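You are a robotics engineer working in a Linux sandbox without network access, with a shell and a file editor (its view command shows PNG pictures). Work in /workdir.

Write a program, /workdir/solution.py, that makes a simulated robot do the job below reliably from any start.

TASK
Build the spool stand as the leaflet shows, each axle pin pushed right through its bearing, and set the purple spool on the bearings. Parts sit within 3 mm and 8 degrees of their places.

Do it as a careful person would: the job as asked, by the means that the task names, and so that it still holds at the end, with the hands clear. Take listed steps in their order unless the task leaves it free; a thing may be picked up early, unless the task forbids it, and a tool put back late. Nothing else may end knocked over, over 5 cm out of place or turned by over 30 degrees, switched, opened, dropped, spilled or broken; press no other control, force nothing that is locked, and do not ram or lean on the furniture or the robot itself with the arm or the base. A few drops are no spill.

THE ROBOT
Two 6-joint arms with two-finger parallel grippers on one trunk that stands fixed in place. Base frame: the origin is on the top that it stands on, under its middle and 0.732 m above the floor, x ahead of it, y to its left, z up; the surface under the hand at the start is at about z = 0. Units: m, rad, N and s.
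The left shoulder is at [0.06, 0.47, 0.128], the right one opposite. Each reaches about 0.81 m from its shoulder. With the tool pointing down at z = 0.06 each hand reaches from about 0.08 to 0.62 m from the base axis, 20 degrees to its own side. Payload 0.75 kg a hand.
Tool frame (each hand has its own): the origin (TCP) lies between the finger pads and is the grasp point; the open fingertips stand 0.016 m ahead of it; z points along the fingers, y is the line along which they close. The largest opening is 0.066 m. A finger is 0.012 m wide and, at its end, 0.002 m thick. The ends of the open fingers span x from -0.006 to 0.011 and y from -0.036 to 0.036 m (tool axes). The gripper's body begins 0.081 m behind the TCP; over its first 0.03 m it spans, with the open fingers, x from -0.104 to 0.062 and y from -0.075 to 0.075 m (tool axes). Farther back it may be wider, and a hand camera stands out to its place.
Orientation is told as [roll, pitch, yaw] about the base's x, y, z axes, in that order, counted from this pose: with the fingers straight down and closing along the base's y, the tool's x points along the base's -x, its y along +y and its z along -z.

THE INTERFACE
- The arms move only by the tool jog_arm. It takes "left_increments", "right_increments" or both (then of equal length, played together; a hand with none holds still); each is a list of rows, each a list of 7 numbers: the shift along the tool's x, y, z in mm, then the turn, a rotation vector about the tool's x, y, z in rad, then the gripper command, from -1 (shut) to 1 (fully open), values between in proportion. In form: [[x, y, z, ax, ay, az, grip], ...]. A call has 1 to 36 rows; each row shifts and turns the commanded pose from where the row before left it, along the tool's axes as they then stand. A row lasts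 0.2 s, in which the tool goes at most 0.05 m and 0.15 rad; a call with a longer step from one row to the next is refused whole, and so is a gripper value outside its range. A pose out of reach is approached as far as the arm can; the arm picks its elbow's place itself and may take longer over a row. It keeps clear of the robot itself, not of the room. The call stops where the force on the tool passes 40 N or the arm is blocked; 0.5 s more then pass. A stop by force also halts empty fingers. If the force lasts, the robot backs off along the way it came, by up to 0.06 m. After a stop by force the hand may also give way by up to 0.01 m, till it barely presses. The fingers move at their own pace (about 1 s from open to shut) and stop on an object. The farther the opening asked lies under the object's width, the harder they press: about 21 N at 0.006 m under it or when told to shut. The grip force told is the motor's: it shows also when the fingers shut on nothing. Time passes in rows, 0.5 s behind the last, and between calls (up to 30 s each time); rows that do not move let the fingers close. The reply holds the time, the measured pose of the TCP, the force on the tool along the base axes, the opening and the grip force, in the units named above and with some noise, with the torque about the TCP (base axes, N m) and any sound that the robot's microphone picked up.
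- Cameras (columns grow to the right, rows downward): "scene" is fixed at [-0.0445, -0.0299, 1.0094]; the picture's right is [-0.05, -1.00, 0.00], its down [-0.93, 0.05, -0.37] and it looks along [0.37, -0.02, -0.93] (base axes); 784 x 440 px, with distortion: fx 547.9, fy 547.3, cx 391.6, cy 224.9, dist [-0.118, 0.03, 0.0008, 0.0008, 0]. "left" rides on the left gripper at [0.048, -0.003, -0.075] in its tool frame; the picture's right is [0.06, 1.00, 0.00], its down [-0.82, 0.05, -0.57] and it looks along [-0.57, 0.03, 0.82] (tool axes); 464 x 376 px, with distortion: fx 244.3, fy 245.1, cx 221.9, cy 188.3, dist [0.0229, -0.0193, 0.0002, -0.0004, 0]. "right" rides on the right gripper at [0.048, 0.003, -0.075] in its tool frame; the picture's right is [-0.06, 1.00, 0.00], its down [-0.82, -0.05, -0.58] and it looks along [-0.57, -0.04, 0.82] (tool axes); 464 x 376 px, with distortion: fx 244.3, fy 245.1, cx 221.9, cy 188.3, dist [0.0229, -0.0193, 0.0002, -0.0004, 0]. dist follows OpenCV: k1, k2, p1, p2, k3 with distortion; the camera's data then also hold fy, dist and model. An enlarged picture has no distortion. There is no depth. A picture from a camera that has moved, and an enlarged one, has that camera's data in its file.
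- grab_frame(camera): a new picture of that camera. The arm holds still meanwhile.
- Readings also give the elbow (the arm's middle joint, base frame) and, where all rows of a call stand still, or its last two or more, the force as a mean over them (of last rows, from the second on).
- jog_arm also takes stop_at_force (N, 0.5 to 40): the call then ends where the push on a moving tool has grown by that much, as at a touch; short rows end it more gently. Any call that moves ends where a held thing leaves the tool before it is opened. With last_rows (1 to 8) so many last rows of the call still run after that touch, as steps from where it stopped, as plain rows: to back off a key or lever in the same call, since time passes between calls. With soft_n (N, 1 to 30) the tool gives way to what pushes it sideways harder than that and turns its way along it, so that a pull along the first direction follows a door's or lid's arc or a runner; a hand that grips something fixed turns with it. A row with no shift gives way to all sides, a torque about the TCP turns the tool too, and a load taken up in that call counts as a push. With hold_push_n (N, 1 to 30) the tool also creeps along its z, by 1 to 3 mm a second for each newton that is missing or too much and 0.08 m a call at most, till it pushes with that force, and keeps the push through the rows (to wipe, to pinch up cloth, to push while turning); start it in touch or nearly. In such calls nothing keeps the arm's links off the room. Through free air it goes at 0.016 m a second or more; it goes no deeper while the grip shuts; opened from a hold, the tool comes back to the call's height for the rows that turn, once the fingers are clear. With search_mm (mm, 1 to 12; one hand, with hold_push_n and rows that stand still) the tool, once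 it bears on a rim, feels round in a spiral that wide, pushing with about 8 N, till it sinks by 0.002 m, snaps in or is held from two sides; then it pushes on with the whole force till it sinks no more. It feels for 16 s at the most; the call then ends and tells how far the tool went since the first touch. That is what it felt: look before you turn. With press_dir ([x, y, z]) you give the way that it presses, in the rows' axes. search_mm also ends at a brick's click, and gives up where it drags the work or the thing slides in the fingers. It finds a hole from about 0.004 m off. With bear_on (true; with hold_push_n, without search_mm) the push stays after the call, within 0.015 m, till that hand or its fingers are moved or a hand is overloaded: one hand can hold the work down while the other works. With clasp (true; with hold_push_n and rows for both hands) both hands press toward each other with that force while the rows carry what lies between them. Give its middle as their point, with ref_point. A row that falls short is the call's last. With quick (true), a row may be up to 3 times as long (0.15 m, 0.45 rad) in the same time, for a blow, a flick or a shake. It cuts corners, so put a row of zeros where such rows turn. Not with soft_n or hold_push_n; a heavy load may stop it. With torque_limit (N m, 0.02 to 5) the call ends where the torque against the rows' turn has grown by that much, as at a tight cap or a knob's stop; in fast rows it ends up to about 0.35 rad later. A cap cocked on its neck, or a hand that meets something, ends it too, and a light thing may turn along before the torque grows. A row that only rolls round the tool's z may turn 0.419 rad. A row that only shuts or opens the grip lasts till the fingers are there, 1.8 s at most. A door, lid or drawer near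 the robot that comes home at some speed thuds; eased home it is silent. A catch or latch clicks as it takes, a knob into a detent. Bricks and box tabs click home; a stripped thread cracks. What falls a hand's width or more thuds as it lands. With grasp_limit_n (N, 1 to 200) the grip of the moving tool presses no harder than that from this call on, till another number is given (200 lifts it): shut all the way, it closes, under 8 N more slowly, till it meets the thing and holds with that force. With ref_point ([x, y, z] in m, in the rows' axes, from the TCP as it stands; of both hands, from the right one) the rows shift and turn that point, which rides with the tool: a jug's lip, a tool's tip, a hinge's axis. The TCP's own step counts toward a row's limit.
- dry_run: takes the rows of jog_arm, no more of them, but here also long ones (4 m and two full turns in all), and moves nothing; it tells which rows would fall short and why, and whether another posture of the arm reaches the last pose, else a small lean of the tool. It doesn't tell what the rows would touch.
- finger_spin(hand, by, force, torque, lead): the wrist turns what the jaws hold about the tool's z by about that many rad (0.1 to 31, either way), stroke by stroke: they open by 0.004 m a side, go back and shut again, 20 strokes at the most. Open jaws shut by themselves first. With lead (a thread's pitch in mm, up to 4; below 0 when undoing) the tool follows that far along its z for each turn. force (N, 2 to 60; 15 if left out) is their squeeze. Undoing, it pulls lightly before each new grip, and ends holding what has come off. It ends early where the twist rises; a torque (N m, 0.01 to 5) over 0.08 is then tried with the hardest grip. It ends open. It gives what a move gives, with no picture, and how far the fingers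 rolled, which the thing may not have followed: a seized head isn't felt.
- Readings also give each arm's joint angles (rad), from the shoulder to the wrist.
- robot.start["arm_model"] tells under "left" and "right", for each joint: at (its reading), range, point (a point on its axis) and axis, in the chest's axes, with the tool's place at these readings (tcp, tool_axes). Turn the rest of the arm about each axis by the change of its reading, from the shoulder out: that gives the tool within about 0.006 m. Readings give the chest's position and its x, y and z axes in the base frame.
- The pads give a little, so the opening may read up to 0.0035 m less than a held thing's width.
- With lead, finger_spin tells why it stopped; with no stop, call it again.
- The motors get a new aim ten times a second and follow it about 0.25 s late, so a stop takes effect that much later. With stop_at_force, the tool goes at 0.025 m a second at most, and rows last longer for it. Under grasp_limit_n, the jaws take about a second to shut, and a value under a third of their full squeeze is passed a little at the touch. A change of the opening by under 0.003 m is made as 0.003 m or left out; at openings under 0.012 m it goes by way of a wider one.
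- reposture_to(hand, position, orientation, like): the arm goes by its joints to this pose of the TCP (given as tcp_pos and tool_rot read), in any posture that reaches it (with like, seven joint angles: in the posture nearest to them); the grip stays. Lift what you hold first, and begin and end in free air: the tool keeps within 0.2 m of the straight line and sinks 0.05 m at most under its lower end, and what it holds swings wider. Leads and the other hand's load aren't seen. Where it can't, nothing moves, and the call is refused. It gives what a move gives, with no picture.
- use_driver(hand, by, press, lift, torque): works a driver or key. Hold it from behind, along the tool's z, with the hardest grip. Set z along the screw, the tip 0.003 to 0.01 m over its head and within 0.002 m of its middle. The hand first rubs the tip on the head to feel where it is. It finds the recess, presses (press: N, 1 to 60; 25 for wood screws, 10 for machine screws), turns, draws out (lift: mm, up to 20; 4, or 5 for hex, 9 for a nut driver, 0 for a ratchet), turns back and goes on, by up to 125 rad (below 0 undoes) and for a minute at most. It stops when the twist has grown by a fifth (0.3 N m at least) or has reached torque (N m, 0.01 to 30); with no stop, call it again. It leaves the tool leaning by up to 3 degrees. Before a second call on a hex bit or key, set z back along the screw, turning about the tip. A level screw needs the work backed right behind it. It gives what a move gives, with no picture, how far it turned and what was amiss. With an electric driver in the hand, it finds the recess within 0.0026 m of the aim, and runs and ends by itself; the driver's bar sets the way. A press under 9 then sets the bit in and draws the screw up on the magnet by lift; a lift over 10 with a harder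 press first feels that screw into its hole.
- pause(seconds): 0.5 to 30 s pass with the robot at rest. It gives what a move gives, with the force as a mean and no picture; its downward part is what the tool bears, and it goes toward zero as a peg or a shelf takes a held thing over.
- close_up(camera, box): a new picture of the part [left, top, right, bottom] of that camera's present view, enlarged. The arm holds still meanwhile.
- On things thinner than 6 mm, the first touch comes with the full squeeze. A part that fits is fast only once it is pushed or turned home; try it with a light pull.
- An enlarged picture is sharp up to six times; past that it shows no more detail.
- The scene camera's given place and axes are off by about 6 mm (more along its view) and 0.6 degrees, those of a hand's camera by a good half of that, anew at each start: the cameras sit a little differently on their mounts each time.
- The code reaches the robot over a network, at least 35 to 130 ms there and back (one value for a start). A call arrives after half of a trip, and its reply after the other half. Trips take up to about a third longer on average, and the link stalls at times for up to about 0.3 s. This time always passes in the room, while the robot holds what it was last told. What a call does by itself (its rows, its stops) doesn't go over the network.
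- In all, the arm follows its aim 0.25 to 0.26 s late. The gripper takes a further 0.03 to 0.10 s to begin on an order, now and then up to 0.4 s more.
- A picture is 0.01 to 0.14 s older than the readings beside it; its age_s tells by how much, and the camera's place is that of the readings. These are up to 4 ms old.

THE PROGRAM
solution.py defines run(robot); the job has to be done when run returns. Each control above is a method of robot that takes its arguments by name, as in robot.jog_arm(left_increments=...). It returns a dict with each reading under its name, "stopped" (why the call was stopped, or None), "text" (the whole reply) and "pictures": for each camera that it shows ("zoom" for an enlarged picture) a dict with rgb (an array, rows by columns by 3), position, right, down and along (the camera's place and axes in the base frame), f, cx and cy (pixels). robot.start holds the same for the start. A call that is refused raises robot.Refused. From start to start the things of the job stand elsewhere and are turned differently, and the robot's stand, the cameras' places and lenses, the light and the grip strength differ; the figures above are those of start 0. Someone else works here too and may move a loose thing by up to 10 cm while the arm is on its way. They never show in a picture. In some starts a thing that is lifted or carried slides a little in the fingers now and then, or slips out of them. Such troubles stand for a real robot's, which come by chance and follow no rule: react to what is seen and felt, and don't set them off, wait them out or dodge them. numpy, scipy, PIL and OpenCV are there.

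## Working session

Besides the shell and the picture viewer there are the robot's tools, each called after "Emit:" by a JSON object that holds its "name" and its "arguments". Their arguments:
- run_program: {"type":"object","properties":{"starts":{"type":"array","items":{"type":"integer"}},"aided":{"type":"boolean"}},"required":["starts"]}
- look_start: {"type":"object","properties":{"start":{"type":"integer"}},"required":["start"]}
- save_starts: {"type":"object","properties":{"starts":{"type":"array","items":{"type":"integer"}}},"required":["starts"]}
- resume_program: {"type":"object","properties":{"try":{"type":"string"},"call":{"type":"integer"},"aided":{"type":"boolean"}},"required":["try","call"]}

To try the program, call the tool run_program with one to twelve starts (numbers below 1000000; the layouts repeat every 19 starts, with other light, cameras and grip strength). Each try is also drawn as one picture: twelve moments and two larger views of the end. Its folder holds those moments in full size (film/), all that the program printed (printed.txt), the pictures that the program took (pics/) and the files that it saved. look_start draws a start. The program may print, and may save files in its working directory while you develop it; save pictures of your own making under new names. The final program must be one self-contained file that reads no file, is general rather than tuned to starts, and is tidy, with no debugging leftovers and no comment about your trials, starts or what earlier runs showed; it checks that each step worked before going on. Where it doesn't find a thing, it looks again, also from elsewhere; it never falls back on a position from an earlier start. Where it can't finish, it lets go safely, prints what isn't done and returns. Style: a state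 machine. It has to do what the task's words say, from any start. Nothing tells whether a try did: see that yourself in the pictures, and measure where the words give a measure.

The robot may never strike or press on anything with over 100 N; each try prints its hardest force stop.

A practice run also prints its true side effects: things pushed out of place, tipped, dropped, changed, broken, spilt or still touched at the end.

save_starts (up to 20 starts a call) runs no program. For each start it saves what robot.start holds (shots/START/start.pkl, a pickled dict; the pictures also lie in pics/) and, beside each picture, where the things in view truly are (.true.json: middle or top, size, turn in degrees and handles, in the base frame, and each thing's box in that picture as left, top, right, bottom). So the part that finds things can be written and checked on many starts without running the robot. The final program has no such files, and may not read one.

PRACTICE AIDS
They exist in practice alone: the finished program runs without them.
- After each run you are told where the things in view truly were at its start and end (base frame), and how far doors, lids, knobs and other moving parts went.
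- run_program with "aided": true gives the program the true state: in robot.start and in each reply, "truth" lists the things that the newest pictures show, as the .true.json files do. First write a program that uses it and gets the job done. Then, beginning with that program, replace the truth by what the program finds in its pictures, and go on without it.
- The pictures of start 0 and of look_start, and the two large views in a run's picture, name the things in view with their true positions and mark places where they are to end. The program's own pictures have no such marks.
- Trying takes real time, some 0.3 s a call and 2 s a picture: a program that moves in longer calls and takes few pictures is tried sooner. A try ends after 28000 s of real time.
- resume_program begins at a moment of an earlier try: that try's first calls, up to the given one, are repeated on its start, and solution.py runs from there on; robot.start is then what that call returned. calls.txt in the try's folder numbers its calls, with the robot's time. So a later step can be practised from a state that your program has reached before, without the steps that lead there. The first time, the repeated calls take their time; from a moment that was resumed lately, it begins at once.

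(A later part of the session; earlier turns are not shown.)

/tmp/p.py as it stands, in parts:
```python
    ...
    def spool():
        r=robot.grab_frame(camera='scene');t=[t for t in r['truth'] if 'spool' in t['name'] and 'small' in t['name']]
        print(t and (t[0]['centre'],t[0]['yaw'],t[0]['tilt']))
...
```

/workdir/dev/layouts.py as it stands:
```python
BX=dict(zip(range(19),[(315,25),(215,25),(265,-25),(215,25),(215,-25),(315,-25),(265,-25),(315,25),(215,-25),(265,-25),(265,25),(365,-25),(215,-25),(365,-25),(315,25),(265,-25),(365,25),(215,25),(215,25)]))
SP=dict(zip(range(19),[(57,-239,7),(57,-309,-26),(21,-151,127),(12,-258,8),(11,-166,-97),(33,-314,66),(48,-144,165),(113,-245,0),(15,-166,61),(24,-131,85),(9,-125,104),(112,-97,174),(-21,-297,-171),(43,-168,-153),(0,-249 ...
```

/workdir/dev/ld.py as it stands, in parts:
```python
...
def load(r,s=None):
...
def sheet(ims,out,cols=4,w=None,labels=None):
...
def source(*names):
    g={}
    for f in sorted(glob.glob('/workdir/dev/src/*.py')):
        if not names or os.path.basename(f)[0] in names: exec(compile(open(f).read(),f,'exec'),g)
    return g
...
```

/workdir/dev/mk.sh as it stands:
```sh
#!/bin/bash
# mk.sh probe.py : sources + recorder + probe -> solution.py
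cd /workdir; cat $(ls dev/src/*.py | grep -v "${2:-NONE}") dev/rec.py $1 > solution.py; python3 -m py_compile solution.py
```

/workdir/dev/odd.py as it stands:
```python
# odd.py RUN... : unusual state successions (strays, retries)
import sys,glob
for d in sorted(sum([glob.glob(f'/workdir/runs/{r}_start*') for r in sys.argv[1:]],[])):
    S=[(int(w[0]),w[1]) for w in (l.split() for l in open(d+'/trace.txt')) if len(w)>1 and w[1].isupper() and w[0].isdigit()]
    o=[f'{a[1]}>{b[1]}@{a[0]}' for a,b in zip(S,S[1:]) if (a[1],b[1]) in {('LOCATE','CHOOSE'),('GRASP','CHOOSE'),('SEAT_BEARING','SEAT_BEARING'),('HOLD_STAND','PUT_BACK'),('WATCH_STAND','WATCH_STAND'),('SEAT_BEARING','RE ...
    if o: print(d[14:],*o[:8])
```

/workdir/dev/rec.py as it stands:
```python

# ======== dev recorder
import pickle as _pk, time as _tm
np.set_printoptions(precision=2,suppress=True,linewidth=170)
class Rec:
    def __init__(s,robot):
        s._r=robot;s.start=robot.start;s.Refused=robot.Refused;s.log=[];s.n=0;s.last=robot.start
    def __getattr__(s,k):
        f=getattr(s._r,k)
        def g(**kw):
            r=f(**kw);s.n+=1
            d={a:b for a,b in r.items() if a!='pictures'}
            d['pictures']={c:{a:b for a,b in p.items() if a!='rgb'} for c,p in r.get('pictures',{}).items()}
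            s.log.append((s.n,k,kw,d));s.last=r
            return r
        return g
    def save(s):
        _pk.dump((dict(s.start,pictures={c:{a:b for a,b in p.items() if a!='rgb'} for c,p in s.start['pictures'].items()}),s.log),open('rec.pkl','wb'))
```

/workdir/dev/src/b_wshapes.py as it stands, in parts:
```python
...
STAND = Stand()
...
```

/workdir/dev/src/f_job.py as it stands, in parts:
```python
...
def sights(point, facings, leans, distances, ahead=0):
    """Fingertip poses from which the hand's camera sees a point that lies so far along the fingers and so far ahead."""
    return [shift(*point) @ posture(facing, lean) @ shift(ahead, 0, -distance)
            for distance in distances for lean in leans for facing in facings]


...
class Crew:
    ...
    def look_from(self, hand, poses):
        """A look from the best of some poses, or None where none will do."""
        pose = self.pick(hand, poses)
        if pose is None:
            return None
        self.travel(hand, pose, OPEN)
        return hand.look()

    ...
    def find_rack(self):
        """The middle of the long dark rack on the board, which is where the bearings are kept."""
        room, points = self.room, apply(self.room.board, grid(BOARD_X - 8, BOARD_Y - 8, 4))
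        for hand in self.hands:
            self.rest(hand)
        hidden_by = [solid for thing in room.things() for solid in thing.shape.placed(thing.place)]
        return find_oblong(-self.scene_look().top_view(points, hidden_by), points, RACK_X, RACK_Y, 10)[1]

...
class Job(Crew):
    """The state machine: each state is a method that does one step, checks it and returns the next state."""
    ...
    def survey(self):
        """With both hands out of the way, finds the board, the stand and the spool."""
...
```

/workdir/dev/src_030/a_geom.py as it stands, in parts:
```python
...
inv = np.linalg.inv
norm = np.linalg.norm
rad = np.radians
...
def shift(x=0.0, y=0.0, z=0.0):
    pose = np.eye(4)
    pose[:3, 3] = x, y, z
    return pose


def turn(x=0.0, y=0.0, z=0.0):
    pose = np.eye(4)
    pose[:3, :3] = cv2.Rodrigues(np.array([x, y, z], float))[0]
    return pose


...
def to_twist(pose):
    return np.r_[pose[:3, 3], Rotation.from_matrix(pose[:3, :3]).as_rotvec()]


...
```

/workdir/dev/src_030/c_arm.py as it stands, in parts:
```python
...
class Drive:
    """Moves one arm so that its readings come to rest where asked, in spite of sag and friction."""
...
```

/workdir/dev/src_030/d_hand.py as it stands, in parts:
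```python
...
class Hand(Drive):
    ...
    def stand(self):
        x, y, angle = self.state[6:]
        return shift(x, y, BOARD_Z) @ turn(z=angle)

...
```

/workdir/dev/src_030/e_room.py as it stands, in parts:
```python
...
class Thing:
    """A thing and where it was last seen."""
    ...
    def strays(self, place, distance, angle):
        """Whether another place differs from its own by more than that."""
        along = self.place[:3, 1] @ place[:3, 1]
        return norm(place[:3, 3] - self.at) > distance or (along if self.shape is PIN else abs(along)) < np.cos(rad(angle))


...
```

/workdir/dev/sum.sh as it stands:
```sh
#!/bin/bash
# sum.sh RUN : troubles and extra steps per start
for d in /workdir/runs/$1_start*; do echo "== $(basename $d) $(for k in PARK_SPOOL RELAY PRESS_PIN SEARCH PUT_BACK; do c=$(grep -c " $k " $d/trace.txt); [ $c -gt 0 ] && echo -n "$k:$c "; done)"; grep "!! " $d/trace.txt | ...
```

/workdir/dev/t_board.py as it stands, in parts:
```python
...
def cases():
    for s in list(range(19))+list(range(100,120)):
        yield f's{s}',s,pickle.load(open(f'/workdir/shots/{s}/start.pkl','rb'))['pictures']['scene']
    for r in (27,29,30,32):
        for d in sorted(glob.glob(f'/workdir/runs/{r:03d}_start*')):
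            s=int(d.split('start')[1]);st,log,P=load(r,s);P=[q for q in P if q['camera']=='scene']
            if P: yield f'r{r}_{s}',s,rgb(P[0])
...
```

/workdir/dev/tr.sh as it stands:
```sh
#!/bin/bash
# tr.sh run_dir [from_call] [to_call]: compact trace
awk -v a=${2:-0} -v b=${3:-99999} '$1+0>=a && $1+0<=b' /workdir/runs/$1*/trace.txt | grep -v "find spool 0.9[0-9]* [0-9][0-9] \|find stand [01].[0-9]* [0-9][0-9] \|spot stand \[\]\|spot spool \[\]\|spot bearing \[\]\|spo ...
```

```bash
cd /workdir; for a in "032_start48 155 182" "032_start48 232 244" "032_start49 198 212" "030_start35 48 72" "030_start39 114 126" "029_start22 99 125"; do echo "== $a"; dev/tr.sh $a | grep -v "settle\|find stand" | cut -c1-130; done
```

```text
== 032_start48 155 182
156 shows_seated_bearing True [0.02 1 ]
157 SEARCH left t 
159 rack [333.52 245.22 9 ]
160 spot pin [(213, 211, 23, 'up'), (215, 160, 23, 'up'), (213, 263, 23, 'up'), (212, 314, 23, 'up')]
161 LOCATE left t 
171 SEARCH left t 
173 spot pin [(178, 198, 23, 'up'), (214, 211, 23, 'up'), (214, 263, 23, 'up'), (212, 314, 23, 'up')]
174 find spool 1.0 40 at [295 -205.3 79 0 0 0.3] moved [-0 -0.7 0 0 0 0.3]
174 LOCATE left t 
177 spot pin [(220, 212, 17, -90), (187, 201, 17, -60)]
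177 find pin 0.98 165 at [219.9 211.7 16.8 2.2 1.6 -89.7] moved [-0.1 -0.1 0.2 0.3 2.4 0.3]
178 find spool 1.0 40 at [295 -205.2 79 0 0 0.3] moved [-0.1 -0.6 0 0 0 0.3]
178 LOCATE left t 
181 spot pin [(218, 211, 17, -90)]
181 find pin 0.99 179 at [218.4 211.3 17.5 -0.8 -0.6 -89.9] moved [0 0 0.9 -0.1 -0.9 0.1]
181 GRASP left t 
== 032_start48 232 244
232 CHECK_PIN right t 358.1
235 find head 0.99 196 at [301.3 -1.3 26.8 -0.5 -11.5 0.2] moved [0.3 0.2 -0.1 -0.5 -11.5 -0.2]
235 find head 0.99 197 at [301.3 -1.3 26.9 -1.2 -11.5 -0 ] moved [0.2 0.2 -0.1 -1.2 3.4 -0.2]
235 find head 1.0 198 at [301.3 -1.3 26.9 -1.1 33.4 -0.6] moved [0.3 0.2 0 -0.9 18.4 -1.1]
236 LOCATE left t 
240 spot pin [(184, 199, 17, -60)]
240 find pin 1.0 173 at [183.7 199 17 1.6 2.2 -61.3] moved [-0.1 0.1 0.4 0.3 2.6 -1.3]
241 LOCATE left t 
244 spot pin [(182, 199, 17, -60)]
244 find pin 1.0 181 at [182.4 198.6 17.3 -0.6 -0.1 -61.5] moved [0 0.1 0.8 -0.5 -0.4 -1.5]
244 GRASP left t 
== 032_start49 198 212
199 CHECK_PIN right t 340.2
202 find head 0.99 226 at [400.8 -54.7 27.2 -0.6 1.5 0.6] moved [0.7 0.3 0.1 -0.4 1.2 -0.2]
202 find head 0.99 226 at [400.8 -54.7 27.3 -0.6 1.4 0.7] moved [0.7 0.3 0 -0.4 16.2 -0.1]
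202 find head 0.99 226 at [400.8 -54.7 27.2 -0.7 1.5 0.7] moved [0.6 0.3 0.3 -0.4 -13.7 -0.2]
203 find spool 0.77 37 at [394.8 -260.4 78.9 -0.3 -0 -0.6] moved [-9.3 -1 -0.1 -0.3 -0 -0.6]
203 LOCATE left t 
== 030_start35 48 72
48 find spool 0.84 42 at [376.6 -242.1 79 -0 0 -71.3] moved [-0.4 0.3 0 -0 0 -1.3]
48 LOCATE left t 
52 spot bearing [(432, 268, 20, 0)]
52 find bearing 0.71 109 at [432.3 268.8 20.1 1.2 -1.6 -0.3] moved [0 0.4 0.1 1.2 -1.6 -0.3]
52 GRASP left t 
55 grip 0 -> 6.7
56 !! Trouble('the left hand stopped: stopped in row 5 (left hand): the held thing left the tool; the commanded pose is now the me
56 RECOVER left t 99.2
57 grip 0 -> 0.0
58 grip 14 -> 13.9
59 go [-2.7 1.9 -7.2 0.7 1 0.1] w 13.9 [3.9 -1.6 -1.3]
59 SURVEY left t 102.6
64 find spool 0.8 40 at [376.7 -242 79 -0 0 -71.3] moved [-0.3 0.4 0 -0 0 -1.3]
65 find spool 0.8 40 at [376.7 -242.1 79 -0 0 -71.3] moved [-0.2 0.4 0 -0 0 -1.3]
65 SEARCH left t 
67 spot bearing [(434, 315, 20, 0), (434, 267, 20, 0)]
68 find spool 0.84 41 at [376.6 -242.1 79 -0 0 -71.3] moved [-0.4 0.2 0 -0.1 0 -1.3]
68 LOCATE left t 
71 spot bearing [(432, 268, 20, 0)]
71 find bearing 0.72 110 at [432.6 268.8 20.1 1.2 -2.5 -0.5] moved [0.1 0.4 0.1 1.2 -2.5 -0.5]
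71 GRASP left t 
== 030_start39 114 126
114 SEARCH left t 
116 rack [289.41 238.23 9 ]
117 spot pin [(171, 154, 23, 'up'), (170, 256, 23, 'up'), (167, 204, 23, 'up')]
118 LOCATE left t 
121 spot pin [(173, 154, 17, -90)]
121 find pin 0.99 168 at [173.1 154.1 17 3.7 2.9 -89.8] moved [-0.1 -0.2 0.4 0.5 4.2 0.1]
122 LOCATE left t 
125 spot pin [(173, 156, 17, -90)]
125 find pin 1.0 181 at [173.4 156 16.2 -0.7 1.7 -90 ] moved [-0.1 0 -0.4 -1.5 0.6 -0 ]
125 GRASP left t 
== 029_start22 99 125
99 go [-0.1 -1.1 -0.8 0.1 0.1 0.1] w 6.5 [-3.6 1.9 -2.8]
99 SEAT_BEARING left t 146.2
104 go [-0.2 2.2 -10.1 0.8 0.1 0.1] w 6.5 [1.3 -4.5 9.6]
105 go [-0.1 -0.3 0.5 0.3 0.1 0.1] w 6.5 [-0.3 -2.3 0 ]
109 go [-0.6 2.9 -10.5 1.1 0.3 -0 ] w 6.5 [-0.7 3.3 10.4]
110 go [0.4 0.6 2.4 0 0 0.1] w 6.5 [-0.4 -3.6 -0.9]
114 go [-1.3 2.7 -10.2 0.9 0.2 -0.1] w 6.5 [2.1 -7.9 13.2]
115 go [1.2 0.4 -0.5 0.4 0.1 -0.1] w 6.5 [-1.3 5.2 -2.7]
115 !! Trouble('the bearing does not go into the slot')
115 RECOVER left t 166.8
116 grip 0 -> 6.5
117 go [0.2 0.5 0.4 0.1 -0.1 0 ] w 6.5 [1.6 -5.5 0.5]
118 SEAT_BEARING left t 
```

Emit:
{"name": "save_starts", "arguments": {"starts": [220,221,222,223,224,225,226,227,228,229,230,231,232,233,234,235,236,237,238,239]}}

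```text
shots/220: start.pkl, pics/000_scene.true.json, pics/000_right.true.json, pics/000_left.true.json
shots/221: start.pkl, pics/000_scene.true.json, pics/000_right.true.json, pics/000_left.true.json
shots/222: start.pkl, pics/000_scene.true.json, pics/000_right.true.json, pics/000_left.true.json
shots/223: start.pkl, pics/000_scene.true.json, pics/000_right.true.json, pics/000_left.true.json
shots/224: start.pkl, pics/000_scene.true.json, pics/000_right.true.json, pics/000_left.true.json
shots/225: start.pkl, pics/000_scene.true.json, pics/000_right.true.json, pics/000_left.true.json
shots/226: start.pkl, pics/000_scene.true.json, pics/000_right.true.json, pics/000_left.true.json
shots/227: start.pkl, pics/000_scene.true.json, pics/000_right.true.json, pics/000_left.true.json
shots/228: start.pkl, pics/000_scene.true.json, pics/000_right.true.json, pics/000_left.true.json
shots/229: start.pkl, pics/000_scene.true.json, pics/000_right.true.json, pics/000_left.true.json
shots/230: start.pkl, pics/000_scene.true.json, pics/000_right.true.json, pics/000_left.true.json
shots/231: start.pkl, pics/000_scene.true.json, pics/000_right.true.json, pics/000_left.true.json
shots/232: start.pkl, pics/000_scene.true.json, pics/000_right.true.json, pics/000_left.true.json
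shots/233: start.pkl, pics/000_scene.true.json, pics/000_right.true.json, pics/000_left.true.json
shots/234: start.pkl, pics/000_scene.true.json, pics/000_right.true.json, pics/000_left.true.json
shots/235: start.pkl, pics/000_scene.true.json, pics/000_right.true.json, pics/000_left.true.json
shots/236: start.pkl, pics/000_scene.true.json, pics/000_right.true.json, pics/000_left.true.json
shots/237: start.pkl, pics/000_scene.true.json, pics/000_right.true.json, pics/000_left.true.json
shots/238: start.pkl, pics/000_scene.true.json, pics/000_right.true.json, pics/000_left.true.json
shots/239: start.pkl, pics/000_scene.true.json, pics/000_right.true.json, pics/000_left.true.json
```

```bash
cd /workdir/dev; export OMP_NUM_THREADS=1; cat > t_first.py <<'E'
# first moves and first look, on saved starts, with ideal arms
import sys;sys.path.insert(0,'/workdir/dev')
from ld import *
from layouts import *
import time
g=source();globals().update({k:v for k,v in g.items() if k[0]!='_'})
def follow(s,path,opening=None,free=True): s.q=path[-1];s.synced=True
Drive.follow=follow
class Rob:
    Refused=KeyError
    def __init__(s,st): s.start=st
    def grab_frame(s,camera): return s.start
for s in map(int,sys.argv[1:]):
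    st=pickle.load(open(f'/workdir/shots/{s}/start.pkl','rb'));job=Job(Rob(st));room=job.room;bx,by=BX[s%19];sx,sy,a=SP[s%19];o=[]
    try:
        nxt=job.survey()
        e=norm(room.board[:2,3]-[bx+10,by]);o+=[f'board {e:.0f}']*int(e>22)
        if not room.stand: o.append('no stand');room.stand=Thing(STAND,shift(bx,by,9))
        elif room.stand.strays(shift(bx,by,9),22,5): o.append(f'stand {to_twist(inv(shift(bx,by,9))@room.stand.place).round(2)}')
        T=shift(bx+sx,by+sy,79)@turn(z=rad(a-90))
        if not room.spool: o.append('no spool')
        elif room.spool.strays(T,25,12): o.append(f'spool {to_twist(inv(T)@room.spool.place).round(2)}')
        e=norm(job.find_rack()[:2]-[bx+69,by+218]);o+=[f'rack {e:.0f}']*int(e>25)
        for hand in job.hands[::-1]:
            hand.look=lambda:1;n=0
            for facing, lean, distance in ((90, 22, 130), (0, 0, 90), (90, 22, 60), (40, 10, 120), (-40, 0, 150), (130, 10, 150)):
                n+=bool(job.look_from(hand, sights(room.stand.at, [hand.side * facing], (lean, lean - 15, lean - 30),np.add(distance, (0, 40, 80, 120, 160)), 10)))
            o+=[f'{hand.name} {n} looks']*int(n<5)
    except Trouble as t: o.append(repr(t))
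    if o: print(s,s%19,*o,flush=True)
E
(python t_first.py $(seq 200 219) > /tmp/o1 2>&1 & python t_first.py $(seq 220 239) > /tmp/o2 2>&1; wait; cat /tmp/o1 /tmp/o2)
```

```text
201 11 no stand left 4 looks
203 13 no stand left 4 looks
204 14 stand [-18.26  11.51  -0.03   0.     0.     1.29]
206 16 stand [-21.76   7.42  -0.01   0.     0.    -0.  ]
215 6 no spool
216 7 spool [30.02 -2.05 -0.04  0.    0.    2.72]
220 11 board 23 stand [ -0.18 -25.29  -0.05   0.     0.     0.02] no spool rack 29 left 4 looks
222 13 no stand left 4 looks
223 14 stand [-40.54  -1.79  -0.04   0.     0.     0.01]
225 16 right 4 looks
228 0 spool [ 8.95  4.63 -0.    0.    0.    2.83]
229 1 no spool
233 5 spool [27.31  7.89 -0.01  0.    0.    0.01]
237 9 no spool
239 11 spool [-6.13 -7.75 -0.02  0.    0.   -0.22] left 4 looks
```

```bash
cd /workdir/dev; export OMP_NUM_THREADS=1; python - <<'E'
from ld import *
ss=[201,204,206,216,220,223,228,233,239]
ps=[pickle.load(open(f'/workdir/shots/{s}/start.pkl','rb'))['pictures']['scene'] for s in ss]
sheet([p['rgb'] for p in ps],'/tmp/a.png',3,500,[f"{s} {np.round(p['position'],2)}" for s,p in zip(ss,ps)])
E
```

```text
(no output)
```

View /tmp/a.png

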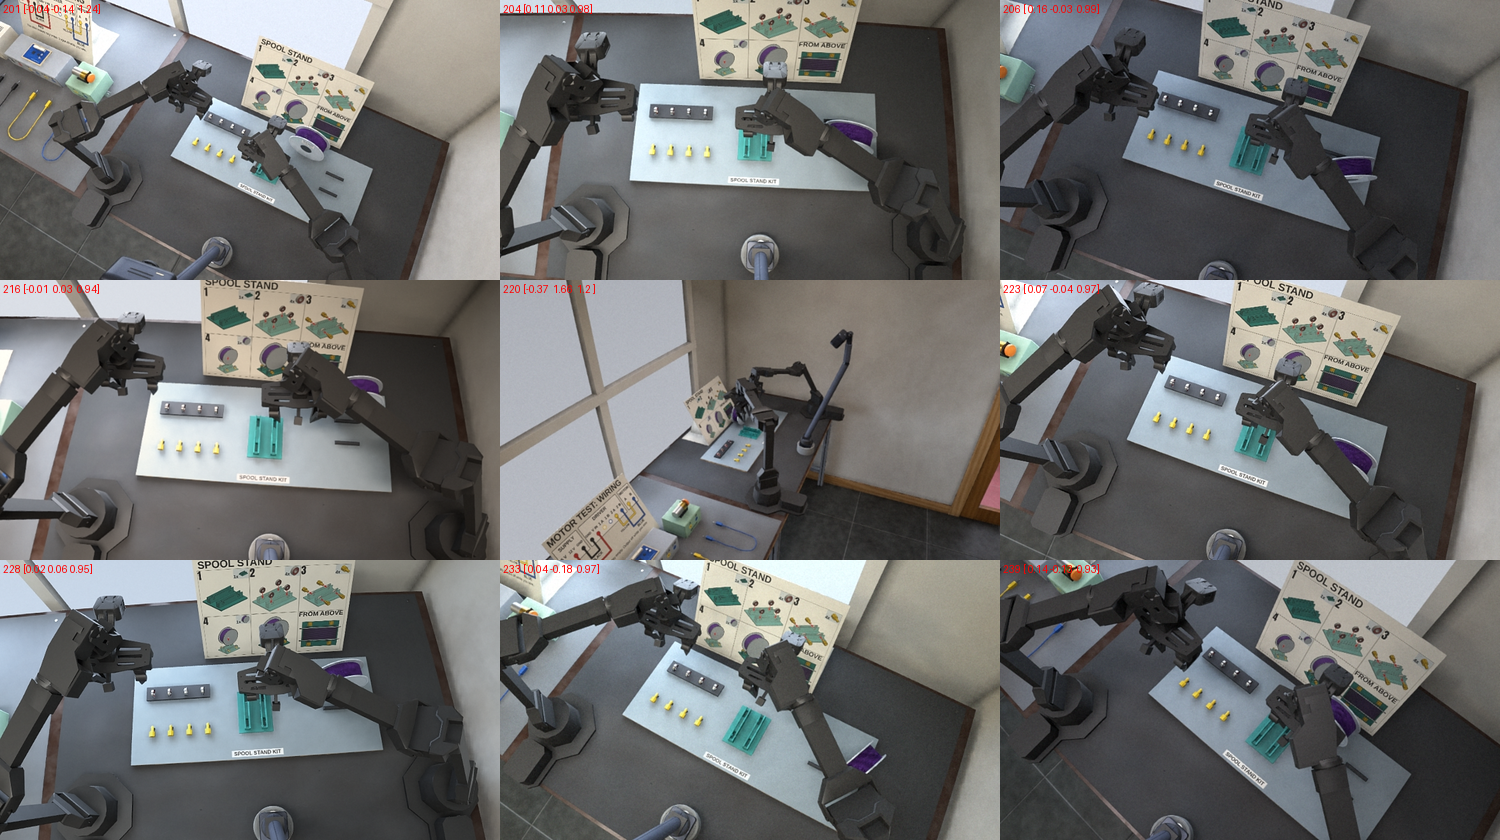

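```bash
cd /workdir/dev; export OMP_NUM_THREADS=1; python - <<'E'
from ld import *
o=[]
for s in list(range(19))+list(range(100,120))+list(range(200,240)):
    st=pickle.load(open(f'/workdir/shots/{s}/start.pkl','rb'));p=st['pictures']['scene'];q=np.array(p['position'])
    if np.linalg.norm(q-[0.05,0,1])>0.4: print(s,s%19,q.round(2),round(p['f']),p['rgb'].shape[:2],round(p['f']/np.linalg.norm(q-[.3,0,0])),p['rgb'].mean().round())
    o.append((min(st['pictures'][k]['rgb'].mean() for k in('left','right')),s,p['rgb'].mean().round()))
print([(round(a),s,b) for a,s,b in sorted(o)[:8]])
E
cd ..; dev/mk.sh dev/dbg.py
```

```text
5 5 [-0.13 -0.24  1.27] 548 (440, 784) 401 126.0
12 12 [-0.24  0.47  0.65] 538 (440, 784) 554 125.0
15 15 [-0.26  0.57  0.45] 546 (440, 784) 598 126.0
16 16 [-0.   -0.41  0.81] 548 (440, 784) 570 96.0
17 17 [-0.13  0.44  0.9 ] 479 (440, 784) 440 114.0
18 18 [-0.13  0.42  0.83] 548 (440, 784) 534 126.0
103 8 [-0.3   0.52  0.66] 548 (440, 784) 531 125.0
110 15 [-0.06  0.42  0.81] 548 (440, 784) 556 120.0
118 4 [-0.26 -0.47  0.57] 548 (440, 784) 592 134.0
202 12 [-0.32  0.52  0.69] 548 (440, 784) 516 119.0
209 0 [-0.22  0.51  0.57] 545 (440, 784) 587 98.0
210 1 [-0.2   0.42  0.79] 548 (440, 784) 536 110.0
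212 3 [-0.19  0.47  0.88] 506 (440, 784) 454 128.0
214 5 [0.05 0.7  0.39] 502 (440, 784) 596 123.0
217 8 [-0.15  0.43  0.74] 539 (440, 784) 559 122.0
220 11 [-0.37  1.66  1.2 ] 548 (440, 784) 255 123.0
221 12 [-0.5   0.68  0.79] 548 (440, 784) 417 126.0
227 18 [-0.15  0.52  0.91] 496 (440, 784) 435 127.0
236 8 [-0.21  0.48  0.69] 548 (440, 784) 558 115.0
[(66, 207, np.float64(100.0)), (70, 208, np.float64(118.0)), (72, 227, np.float64(127.0)), (73, 212, np.float64(128.0)), (76, 17, np.float64(114.0)), (76, 10, np.float64(103.0)), (76, 231, np.float64(108.0)), (77, 117, np.float64(123.0))]
```

Emit:
{"name": "run_program", "arguments": {"starts": [45,220,221,214,209,202,236,207,201,204,206,233]}}

```text
start 45: the program ran to its end; ended at 657 s after 391 calls; force stops 0; side effects: none; picture: runs/035_start45/film.png
truly, at the start (base frame, m): ball bearing middle [0.384, 0.315, 0.02], turned 0.0 degrees; axle pin middle [0.271, 0.315, 0.017], turned -90.0 degrees; ball bearing middle [0.384, 0.267, 0.02], turned 0.0 degrees; axle pin middle [0.271, 0.263, 0.017], turned -90.0 degrees; ball bearing middle [0.384, 0.219, 0.02], turned 0.0 degrees; axle pin middle [0.271, 0.211, 0.017], turned -90.0 degrees; ball bearing middle [0.384, 0.171, 0.02], turned 0.0 degrees; axle pin middle [0.271, 0.159, 0.017], turned -90.0 degrees; small filament spool middle [0.428, -0.22, 0.079], turned 0.0 degrees; stand base middle [0.315, 0.025, 0.022], turned -90.0 degrees; stand kit board middle [0.325, 0.025, 0.009], turned -90.0 degrees; spool stand leaflet middle [0.595, 0.012, 0.133], turned -92.0 degrees
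truly, at the end (base frame, m): ball bearing middle [0.279, 0.051, 0.026], turned 2.0 degrees; ball bearing middle [0.352, 0.052, 0.026], turned 180.0 degrees; axle pin middle [0.352, -0.002, 0.026], turned 0.0 degrees; axle pin middle [0.279, 0.058, 0.026], turned -179.0 degrees; ball bearing middle [0.353, 0.005, 0.026], turned 1.0 degrees; axle pin middle [0.352, 0.059, 0.026], turned -180.0 degrees; small filament spool middle [0.316, 0.027, 0.098], turned -90.0 degrees
The stand is built and the spool is on it.
calls 391

start 220: the program ran to its end; ended at 870 s after 487 calls; force stops 0; side effects: none; picture: runs/035_start220/film.png
truly, at the start (base frame, m): ball bearing middle [0.433, 0.265, 0.02], turned 0.0 degrees; axle pin middle [0.321, 0.265, 0.017], turned -90.0 degrees; ball bearing middle [0.433, 0.217, 0.02], turned 0.0 degrees; axle pin middle [0.321, 0.213, 0.017], turned -90.0 degrees; ball bearing middle [0.433, 0.169, 0.02], turned 0.0 degrees; axle pin middle [0.321, 0.161, 0.017], turned -90.0 degrees; ball bearing middle [0.434, 0.121, 0.02], turned 0.0 degrees; axle pin middle [0.321, 0.109, 0.017], turned -90.0 degrees; small filament spool middle [0.477, -0.122, 0.079], turned 174.0 degrees; stand base middle [0.365, -0.025, 0.022], turned -90.0 degrees; stand kit board middle [0.375, -0.025, 0.009], turned -90.0 degrees; spool stand leaflet middle [0.637, -0.024, 0.133], turned -90.0 degrees
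truly, at the end (base frame, m): axle pin middle [0.405, 0.006, 0.026], turned -180.0 degrees; ball bearing middle [0.405, -0.001, 0.026], turned -179.0 degrees; axle pin middle [0.332, 0.006, 0.026], turned -180.0 degrees; ball bearing middle [0.332, -0.001, 0.026], turned 4.0 degrees; small filament spool middle [0.368, -0.025, 0.098], turned -90.0 degrees
Trouble in grasp: the left hand stopped: stopped in row 5 (left hand): the held thing left the tool; the commanded pose is now the measured one
Trouble in relay: no free place to lay the part down
Trouble in relay: no free place to lay the part down
The stand is built and the spool is on it.
calls 487

start 221: the program ran to its end; ended at 602 s after 356 calls; force stops 0; side effects: none; picture: runs/035_start221/film.png
truly, at the start (base frame, m): ball bearing middle [0.284, 0.265, 0.02], turned 0.0 degrees; axle pin middle [0.171, 0.265, 0.017], turned -90.0 degrees; ball bearing middle [0.284, 0.217, 0.02], turned 0.0 degrees; axle pin middle [0.171, 0.213, 0.017], turned -90.0 degrees; ball bearing middle [0.284, 0.169, 0.02], turned 0.0 degrees; axle pin middle [0.171, 0.161, 0.017], turned -90.0 degrees; ball bearing middle [0.284, 0.121, 0.02], turned 0.0 degrees; axle pin middle [0.171, 0.109, 0.017], turned -90.0 degrees; small filament spool middle [0.194, -0.322, 0.079], turned -171.0 degrees; stand base middle [0.215, -0.025, 0.022], turned -90.0 degrees; stand kit board middle [0.225, -0.025, 0.009], turned -90.0 degrees; spool stand leaflet middle [0.498, -0.042, 0.133], turned -89.0 degrees
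truly, at the end (base frame, m): ball bearing middle [0.179, -0.002, 0.026], turned 0.0 degrees; axle pin middle [0.179, 0.005, 0.026], turned 180.0 degrees; ball bearing middle [0.252, -0.001, 0.026], turned 0.0 degrees; axle pin middle [0.252, 0.006, 0.026], turned -180.0 degrees; ball bearing middle [0.179, -0.048, 0.026], turned 1.0 degrees; axle pin middle [0.18, -0.055, 0.026], turned 0.0 degrees; small filament spool middle [0.216, -0.025, 0.098], turned -90.0 degrees
The stand is built and the spool is on it.
calls 356

start 214: the program ran to its end; ended at 595 s after 338 calls; force stops 0; side effects: none; picture: runs/035_start214/film.png
truly, at the start (base frame, m): ball bearing middle [0.384, 0.265, 0.02], turned 0.0 degrees; axle pin middle [0.271, 0.265, 0.017], turned -90.0 degrees; ball bearing middle [0.384, 0.217, 0.02], turned 0.0 degrees; axle pin middle [0.271, 0.213, 0.017], turned -90.0 degrees; ball bearing middle [0.384, 0.169, 0.02], turned 0.0 degrees; axle pin middle [0.271, 0.161, 0.017], turned -90.0 degrees; ball bearing middle [0.384, 0.121, 0.02], turned 0.0 degrees; axle pin middle [0.271, 0.109, 0.017], turned -90.0 degrees; small filament spool middle [0.348, -0.339, 0.079], turned 66.0 degrees; stand base middle [0.315, -0.025, 0.022], turned -90.0 degrees; stand kit board middle [0.325, -0.025, 0.009], turned -90.0 degrees; spool stand leaflet middle [0.595, 0.07, 0.133], turned -89.0 degrees
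truly, at the end (base frame, m): ball bearing middle [0.279, 0.0, 0.026], turned 1.0 degrees; axle pin middle [0.279, 0.006, 0.026], turned 180.0 degrees; ball bearing middle [0.352, -0.001, 0.026], turned 0.0 degrees; axle pin middle [0.352, 0.006, 0.026], turned 180.0 degrees; ball bearing middle [0.278, -0.047, 0.026], turned 179.0 degrees; axle pin middle [0.279, -0.054, 0.026], turned 0.0 degrees; small filament spool middle [0.315, -0.025, 0.098], turned 90.0 degrees
The stand is built and the spool is on it.
calls 338

start 209: the program ran to its end; ended at 870 s after 586 calls; force stops 0; side effects: none; picture: runs/035_start209/film.png
truly, at the start (base frame, m): ball bearing middle [0.383, 0.315, 0.02], turned 0.0 degrees; axle pin middle [0.271, 0.315, 0.017], turned -90.0 degrees; ball bearing middle [0.383, 0.267, 0.02], turned 0.0 degrees; axle pin middle [0.271, 0.263, 0.017], turned -90.0 degrees; ball bearing middle [0.383, 0.219, 0.02], turned 0.0 degrees; axle pin middle [0.271, 0.211, 0.017], turned -90.0 degrees; ball bearing middle [0.383, 0.171, 0.02], turned 0.0 degrees; axle pin middle [0.271, 0.159, 0.017], turned -90.0 degrees; small filament spool middle [0.372, -0.214, 0.079], turned 7.0 degrees; stand base middle [0.315, 0.025, 0.022], turned -90.0 degrees; stand kit board middle [0.325, 0.025, 0.009], turned -90.0 degrees; spool stand leaflet middle [0.591, -0.045, 0.133], turned -90.0 degrees
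truly, at the end (base frame, m): ball bearing middle [0.354, 0.0, 0.026], turned 180.0 degrees; axle pin middle [0.281, 0.053, 0.026], turned -180.0 degrees; ball bearing middle [0.281, -0.001, 0.026], turned -180.0 degrees; axle pin middle [0.354, 0.053, 0.026], turned -180.0 degrees; ball bearing middle [0.354, 0.047, 0.026], turned 0.0 degrees; axle pin middle [0.282, -0.008, 0.026], turned 0.0 degrees; ball bearing middle [0.281, 0.046, 0.026], turned 0.0 degrees; axle pin middle [0.354, -0.007, 0.026], turned 0.0 degrees; small filament spool middle [0.318, 0.024, 0.098], turned -89.0 degrees
The stand is built and the spool is on it.
calls 586

start 202: the program ran to its end; ended at 597 s after 384 calls; force stops 0; side effects: none; picture: runs/035_start202/film.png
truly, at the start (base frame, m): ball bearing middle [0.283, 0.265, 0.02], turned 0.0 degrees; axle pin middle [0.171, 0.265, 0.017], turned -90.0 degrees; ball bearing middle [0.283, 0.217, 0.02], turned 0.0 degrees; axle pin middle [0.171, 0.213, 0.017], turned -90.0 degrees; ball bearing middle [0.283, 0.169, 0.02], turned 0.0 degrees; axle pin middle [0.171, 0.161, 0.017], turned -90.0 degrees; ball bearing middle [0.284, 0.121, 0.02], turned 0.0 degrees; axle pin middle [0.171, 0.109, 0.017], turned -90.0 degrees; small filament spool middle [0.194, -0.322, 0.079], turned -170.0 degrees; stand base middle [0.215, -0.025, 0.022], turned -90.0 degrees; stand kit board middle [0.225, -0.025, 0.009], turned -90.0 degrees; spool stand leaflet middle [0.498, -0.042, 0.133], turned -89.0 degrees
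truly, at the end (base frame, m): ball bearing middle [0.178, -0.002, 0.026], turned 1.0 degrees; axle pin middle [0.178, 0.004, 0.026], turned -179.0 degrees; ball bearing middle [0.251, -0.001, 0.026], turned 1.0 degrees; axle pin middle [0.251, 0.006, 0.026], turned -179.0 degrees; ball bearing middle [0.179, -0.049, 0.026], turned -179.0 degrees; axle pin middle [0.179, -0.056, 0.026], turned 1.0 degrees; small filament spool middle [0.215, -0.026, 0.098], turned -89.0 degrees
The stand is built and the spool is on it.
calls 384

start 236: the program ran to its end; ended at 640 s after 397 calls; force stops 0; side effects: none; picture: runs/035_start236/film.png
truly, at the start (base frame, m): ball bearing middle [0.284, 0.265, 0.02], turned 0.0 degrees; axle pin middle [0.171, 0.265, 0.017], turned -90.0 degrees; ball bearing middle [0.284, 0.217, 0.02], turned 0.0 degrees; axle pin middle [0.171, 0.213, 0.017], turned -90.0 degrees; ball bearing middle [0.284, 0.169, 0.02], turned 0.0 degrees; axle pin middle [0.171, 0.161, 0.017], turned -90.0 degrees; ball bearing middle [0.284, 0.121, 0.02], turned 0.0 degrees; axle pin middle [0.171, 0.109, 0.017], turned -90.0 degrees; small filament spool middle [0.23, -0.191, 0.079], turned 61.0 degrees; stand base middle [0.215, -0.025, 0.022], turned -90.0 degrees; stand kit board middle [0.225, -0.025, 0.009], turned -90.0 degrees; spool stand leaflet middle [0.491, 0.016, 0.133], turned -89.0 degrees
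truly, at the end (base frame, m): ball bearing middle [0.179, 0.002, 0.026], turned -1.0 degrees; axle pin middle [0.179, 0.009, 0.026], turned 180.0 degrees; ball bearing middle [0.252, 0.002, 0.026], turned 0.0 degrees; axle pin middle [0.252, 0.008, 0.026], turned 180.0 degrees; ball bearing middle [0.179, -0.045, 0.026], turned 180.0 degrees; axle pin middle [0.179, -0.052, 0.026], turned 0.0 degrees; small filament spool middle [0.215, -0.022, 0.098], turned 90.0 degrees
The stand is built and the spool is on it.
calls 397

start 207: the program ran to its end; ended at 760 s after 443 calls; force stops 0; side effects: none; picture: runs/035_start207/film.png
truly, at the start (base frame, m): ball bearing middle [0.284, 0.315, 0.02], turned 0.0 degrees; axle pin middle [0.171, 0.315, 0.017], turned -90.0 degrees; ball bearing middle [0.284, 0.267, 0.02], turned 0.0 degrees; axle pin middle [0.171, 0.263, 0.017], turned -90.0 degrees; ball bearing middle [0.284, 0.219, 0.02], turned 0.0 degrees; axle pin middle [0.171, 0.211, 0.017], turned -90.0 degrees; ball bearing middle [0.284, 0.171, 0.02], turned 0.0 degrees; axle pin middle [0.171, 0.159, 0.017], turned -90.0 degrees; small filament spool middle [0.27, -0.14, 0.079], turned -14.0 degrees; spool stand leaflet middle [0.488, 0.023, 0.133], turned -89.0 degrees
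truly, at the end (base frame, m): ball bearing middle [0.255, 0.051, 0.026], turned 0.0 degrees; axle pin middle [0.182, 0.057, 0.026], turned -179.0 degrees; axle pin middle [0.255, 0.058, 0.026], turned -179.0 degrees; ball bearing middle [0.256, 0.004, 0.026], turned 1.0 degrees; axle pin middle [0.183, -0.003, 0.026], turned 1.0 degrees; ball bearing middle [0.182, 0.05, 0.026], turned -1.0 degrees; axle pin middle [0.256, -0.003, 0.026], turned 1.0 degrees; small filament spool middle [0.219, 0.028, 0.098], turned 91.0 degrees
Trouble in grasp: the left hand stopped: stopped in row 5 (left hand): the held thing left the tool; the commanded pose is now the measured one
The stand is built and the spool is on it.
calls 443

start 201: the program ran to its end; ended at 748 s after 455 calls; force stops 0; side effects: none; picture: runs/035_start201/film.png
truly, at the start (base frame, m): ball bearing middle [0.433, 0.265, 0.02], turned 0.0 degrees; axle pin middle [0.321, 0.265, 0.017], turned -90.0 degrees; ball bearing middle [0.433, 0.217, 0.02], turned 0.0 degrees; axle pin middle [0.321, 0.213, 0.017], turned -90.0 degrees; ball bearing middle [0.433, 0.169, 0.02], turned 0.0 degrees; axle pin middle [0.321, 0.161, 0.017], turned -90.0 degrees; ball bearing middle [0.434, 0.121, 0.02], turned 0.0 degrees; axle pin middle [0.321, 0.109, 0.017], turned -90.0 degrees; small filament spool middle [0.477, -0.122, 0.079], turned 174.0 degrees; stand base middle [0.365, -0.025, 0.022], turned -90.0 degrees; stand kit board middle [0.375, -0.025, 0.009], turned -90.0 degrees; spool stand leaflet middle [0.637, -0.024, 0.133], turned -90.0 degrees
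truly, at the end (base frame, m): ball bearing middle [0.33, 0.001, 0.026], turned 0.0 degrees; axle pin middle [0.33, 0.008, 0.026], turned -179.0 degrees; ball bearing middle [0.403, 0.002, 0.026], turned -180.0 degrees; axle pin middle [0.403, 0.008, 0.026], turned -179.0 degrees; axle pin middle [0.331, -0.053, 0.026], turned 1.0 degrees; axle pin middle [0.403, -0.052, 0.026], turned 1.0 degrees; small filament spool middle [0.367, -0.023, 0.098], turned 91.0 degrees
The stand is built and the spool is on it.
calls 455

start 204: the program ran to its end; ended at 654 s after 385 calls; force stops 0; side effects: none; picture: runs/035_start204/film.png
truly, at the start (base frame, m): ball bearing middle [0.383, 0.315, 0.02], turned 0.0 degrees; axle pin middle [0.271, 0.315, 0.017], turned -90.0 degrees; ball bearing middle [0.383, 0.267, 0.02], turned 0.0 degrees; axle pin middle [0.271, 0.263, 0.017], turned -90.0 degrees; ball bearing middle [0.383, 0.219, 0.02], turned 0.0 degrees; axle pin middle [0.271, 0.211, 0.017], turned -90.0 degrees; ball bearing middle [0.383, 0.171, 0.02], turned 0.0 degrees; axle pin middle [0.271, 0.159, 0.017], turned -90.0 degrees; small filament spool middle [0.315, -0.224, 0.079], turned -14.0 degrees; stand base middle [0.315, 0.025, 0.022], turned -90.0 degrees; stand kit board middle [0.325, 0.025, 0.009], turned -90.0 degrees; spool stand leaflet middle [0.592, -0.011, 0.133], turned -89.0 degrees
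truly, at the end (base frame, m): ball bearing middle [0.284, 0.048, 0.026], turned 0.0 degrees; axle pin middle [0.284, 0.054, 0.026], turned 180.0 degrees; axle pin middle [0.357, 0.054, 0.026], turned 180.0 degrees; ball bearing middle [0.357, 0.048, 0.026], turned 0.0 degrees; axle pin middle [0.284, -0.006, 0.026], turned 0.0 degrees; axle pin middle [0.356, -0.006, 0.026], turned 0.0 degrees; small filament spool middle [0.32, 0.023, 0.098], turned -90.0 degrees
The stand is built and the spool is on it.
calls 385

start 206: the program ran to its end; ended at 702 s after 469 calls; force stops 0; side effects: none; picture: runs/035_start206/film.png
truly, at the start (base frame, m): ball bearing middle [0.434, 0.315, 0.02], turned 0.0 degrees; axle pin middle [0.321, 0.315, 0.017], turned -90.0 degrees; ball bearing middle [0.434, 0.267, 0.02], turned 0.0 degrees; axle pin middle [0.321, 0.263, 0.017], turned -90.0 degrees; ball bearing middle [0.434, 0.219, 0.02], turned 0.0 degrees; axle pin middle [0.321, 0.211, 0.017], turned -90.0 degrees; ball bearing middle [0.434, 0.171, 0.02], turned 0.0 degrees; axle pin middle [0.321, 0.159, 0.017], turned -90.0 degrees; small filament spool middle [0.378, -0.242, 0.079], turned -161.0 degrees; stand base middle [0.365, 0.025, 0.022], turned -90.0 degrees; stand kit board middle [0.375, 0.025, 0.009], turned -90.0 degrees; spool stand leaflet middle [0.635, 0.041, 0.133], turned -90.0 degrees
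truly, at the end (base frame, m): ball bearing middle [0.334, 0.045, 0.026], turned 3.0 degrees; axle pin middle [0.334, 0.053, 0.026], turned 180.0 degrees; ball bearing middle [0.406, 0.045, 0.026], turned 0.0 degrees; axle pin middle [0.406, 0.052, 0.026], turned -180.0 degrees; axle pin middle [0.334, -0.009, 0.026], turned 0.0 degrees; axle pin middle [0.407, -0.008, 0.026], turned 0.0 degrees; small filament spool middle [0.37, 0.02, 0.098], turned -90.0 degrees
The stand is built and the spool is on it.
calls 469

start 233: the program ran to its end; ended at 622 s after 381 calls; force stops 0; side effects: none; picture: runs/035_start233/film.png
truly, at the start (base frame, m): ball bearing middle [0.384, 0.265, 0.02], turned 0.0 degrees; axle pin middle [0.271, 0.265, 0.017], turned -90.0 degrees; ball bearing middle [0.384, 0.217, 0.02], turned 0.0 degrees; axle pin middle [0.271, 0.213, 0.017], turned -90.0 degrees; ball bearing middle [0.384, 0.169, 0.02], turned 0.0 degrees; axle pin middle [0.271, 0.161, 0.017], turned -90.0 degrees; ball bearing middle [0.384, 0.121, 0.02], turned 0.0 degrees; axle pin middle [0.271, 0.109, 0.017], turned -90.0 degrees; small filament spool middle [0.348, -0.339, 0.079], turned 66.0 degrees; stand base middle [0.315, -0.025, 0.022], turned -90.0 degrees; stand kit board middle [0.325, -0.025, 0.009], turned -90.0 degrees; spool stand leaflet middle [0.595, 0.07, 0.133], turned -89.0 degrees
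truly, at the end (base frame, m): axle pin middle [0.281, 0.01, 0.026], turned -180.0 degrees; ball bearing middle [0.282, -0.044, 0.026], turned 1.0 degrees; axle pin middle [0.354, 0.011, 0.026], turned -179.0 degrees; ball bearing middle [0.281, 0.003, 0.026], turned 0.0 degrees; axle pin middle [0.282, -0.051, 0.026], turned 1.0 degrees; ball bearing middle [0.354, 0.004, 0.026], turned 1.0 degrees; axle pin middle [0.355, -0.05, 0.026], turned 1.0 degrees; small filament spool middle [0.318, -0.021, 0.098], turned 91.0 degrees
The stand is built and the spool is on it.
calls 381
```

```bash
cd /workdir; export OMP_NUM_THREADS=1; dev/sum.sh 035 | cut -c1-110; python dev/odd.py 035; for s in 220 209 206 201; do echo "== $s"; grep -E "^[0-9]+ [A-Z_]+ " runs/035_start$s/trace.txt | grep -v "CHOOSE\|ASSIGN" | awk '{printf "%s:%s ",$1,substr($2,1,1) tolower(substr($2,2,2)) substr($2,index($2,"_")+1,1)}'; echo; done
```

```text
== 035_start201 PARK_SPOOL:1 RELAY:2 SEARCH:4 
== 035_start202 RELAY:1 PRESS_PIN:1 SEARCH:4 
== 035_start204 RELAY:2 SEARCH:3 
== 035_start206 RELAY:2 SEARCH:3 
== 035_start207 PARK_SPOOL:1 RELAY:2 SEARCH:5 
60   !! Trouble('the left hand stopped: stopped in row 5 (left hand): the held thing left the tool; the comman
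== 035_start209 PARK_SPOOL:1 RELAY:2 SEARCH:9 
== 035_start214 RELAY:2 SEARCH:3 
== 035_start220 PARK_SPOOL:1 RELAY:4 SEARCH:6 PUT_BACK:1 
108   !! Trouble('the left hand stopped: stopped in row 5 (left hand): the held thing left the tool; the comma
255   !! Trouble('no free place to lay the part down')
258   !! Trouble('no free place to lay the part down')
== 035_start221 RELAY:1 SEARCH:2 
== 035_start233 RELAY:2 SEARCH:5 
== 035_start236 PARK_SPOOL:1 RELAY:2 SEARCH:4 
== 035_start45 RELAY:2 SEARCH:4 
035_start201 LOCATE>CHOOSE@337
035_start206 LOCATE>CHOOSE@145
035_start207 GRASP>RECOVER@55 LOCATE>CHOOSE@228 LOCATE>CHOOSE@288 LOCATE>CHOOSE@347
035_start209 LOCATE>CHOOSE@404 LOCATE>CHOOSE@422 LOCATE>CHOOSE@477
035_start214 LOCATE>CHOOSE@163 LOCATE>CHOOSE@305
035_start220 GRASP>RECOVER@103 LOCATE>CHOOSE@228 LOCATE>CHOOSE@242 RELAY>RECOVER@255 RELAY>RECOVER@258
035_start233 LOCATE>CHOOSE@186
035_start236 GRASP>CHOOSE@158
035_start45 LOCATE>CHOOSE@57 LOCATE>CHOOSE@81 LOCATE>CHOOSE@106 LOCATE>CHOOSE@196 LOCATE>CHOOSE@271
== 220
0:SurS 5:GetB 29:LocL 31:GraG 35:ParS 42:SeaS 47:LocL 50:GraG 56:SeaB 63:CheB 67:LocL 70:GraG 74:SeaB 90:CheB 93:SeaS 100:LocL 103:GraG 108:RecR 111:SurS 117:SeaS 122:LocL 125:GraG 129:SeaB 136:CheB 140:SeaS 147:LocL 150:GraG 154:SeaB 160:CheB 163:SeaS 168:LocL 171:GraG 175:RelR 181:LocL 185:GraG 189:HolS 196:InsP 224:CheP 228:LocL 239:SeaS 242:LocL 246:LocL 250:GraG 255:RelR 255:RecR 258:RelR 258:RecR 261:PutB 269:SurS 272:LocL 275:GraG 281:RelR 286:LocL 290:GraG 295:HolS 302:InsP 327:CheP 331:LocL 335:GraG 339:HolS 347:InsP 377:CheP 382:LocL 385:GraG 390:HolS 398:InsP 432:CheP 437:LocL 440:GraG 445:WatS 448:SetS 481:CheS 486:FinF 
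== 209
0:SurS 5:GetB 33:LocL 35:GraG 39:ParS 49:SeaS 58:LocL 61:GraG 67:SeaB 75:CheB 78:SeaS 94:LocL 97:GraG 101:SeaB 111:CheB 114:SeaS 177:LocL 180:GraG 184:SeaB 190:CheB 193:SeaS 260:LocL 263:GraG 267:SeaB 273:CheB 276:SeaS 280:LocL 283:GraG 287:RelR 293:LocL 297:GraG 302:HolS 309:InsP 335:CheP 339:LocL 343:GraG 347:RelR 358:LocL 362:GraG 366:HolS 372:InsP 396:CheP 400:SeaS 404:LocL 415:SeaS 422:LocL 427:LocL 430:GraG 434:HolS 443:InsP 467:CheP 472:SeaS 477:LocL 487:SeaS 496:LocL 500:GraG 510:HolS 518:InsP 549:CheP 554:LocL 557:GraG 561:WatS 564:SetS 580:CheS 585:FinF 
== 206
0:SurS 5:GetB 25:SeaS 35:LocL 38:GraG 44:SeaB 53:CheB 56:LocL 60:GraG 64:SeaB 86:CheB 89:LocL 92:GraG 97:SeaB 105:CheB 108:LocL 111:GraG 116:SeaB 122:CheB 125:SeaS 129:LocL 132:GraG 137:RelR 145:LocL 156:SeaS 159:LocL 162:GraG 167:HolS 173:InsP 198:CheP 202:LocL 206:GraG 210:RelR 219:LocL 223:GraG 227:HolS 233:InsP 260:CheP 264:LocL 268:GraG 273:HolS 280:InsP 382:CheP 387:LocL 390:GraG 395:HolS 402:InsP 427:CheP 432:LocL 435:GraG 439:WatS 442:SetS 463:CheS 468:FinF 
== 201
0:SurS 5:GetB 29:LocL 31:GraG 35:ParS 42:SeaS 51:LocL 54:GraG 64:SeaB 75:CheB 79:LocL 82:GraG 88:SeaB 100:CheB 104:SeaS 114:LocL 117:GraG 121:SeaB 128:CheB 131:LocL 135:GraG 140:SeaB 147:CheB 150:SeaS 154:LocL 157:GraG 161:RelR 167:LocL 171:GraG 175:HolS 185:InsP 219:CheP 223:LocL 227:GraG 233:RelR 239:LocL 243:GraG 247:HolS 253:InsP 280:CheP 284:LocL 288:GraG 297:HolS 304:InsP 333:CheP 337:LocL 347:SeaS 350:LocL 353:GraG 357:HolS 364:InsP 389:CheP 394:LocL 397:GraG 403:WatS 406:SetS 449:CheS 454:FinF 
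```

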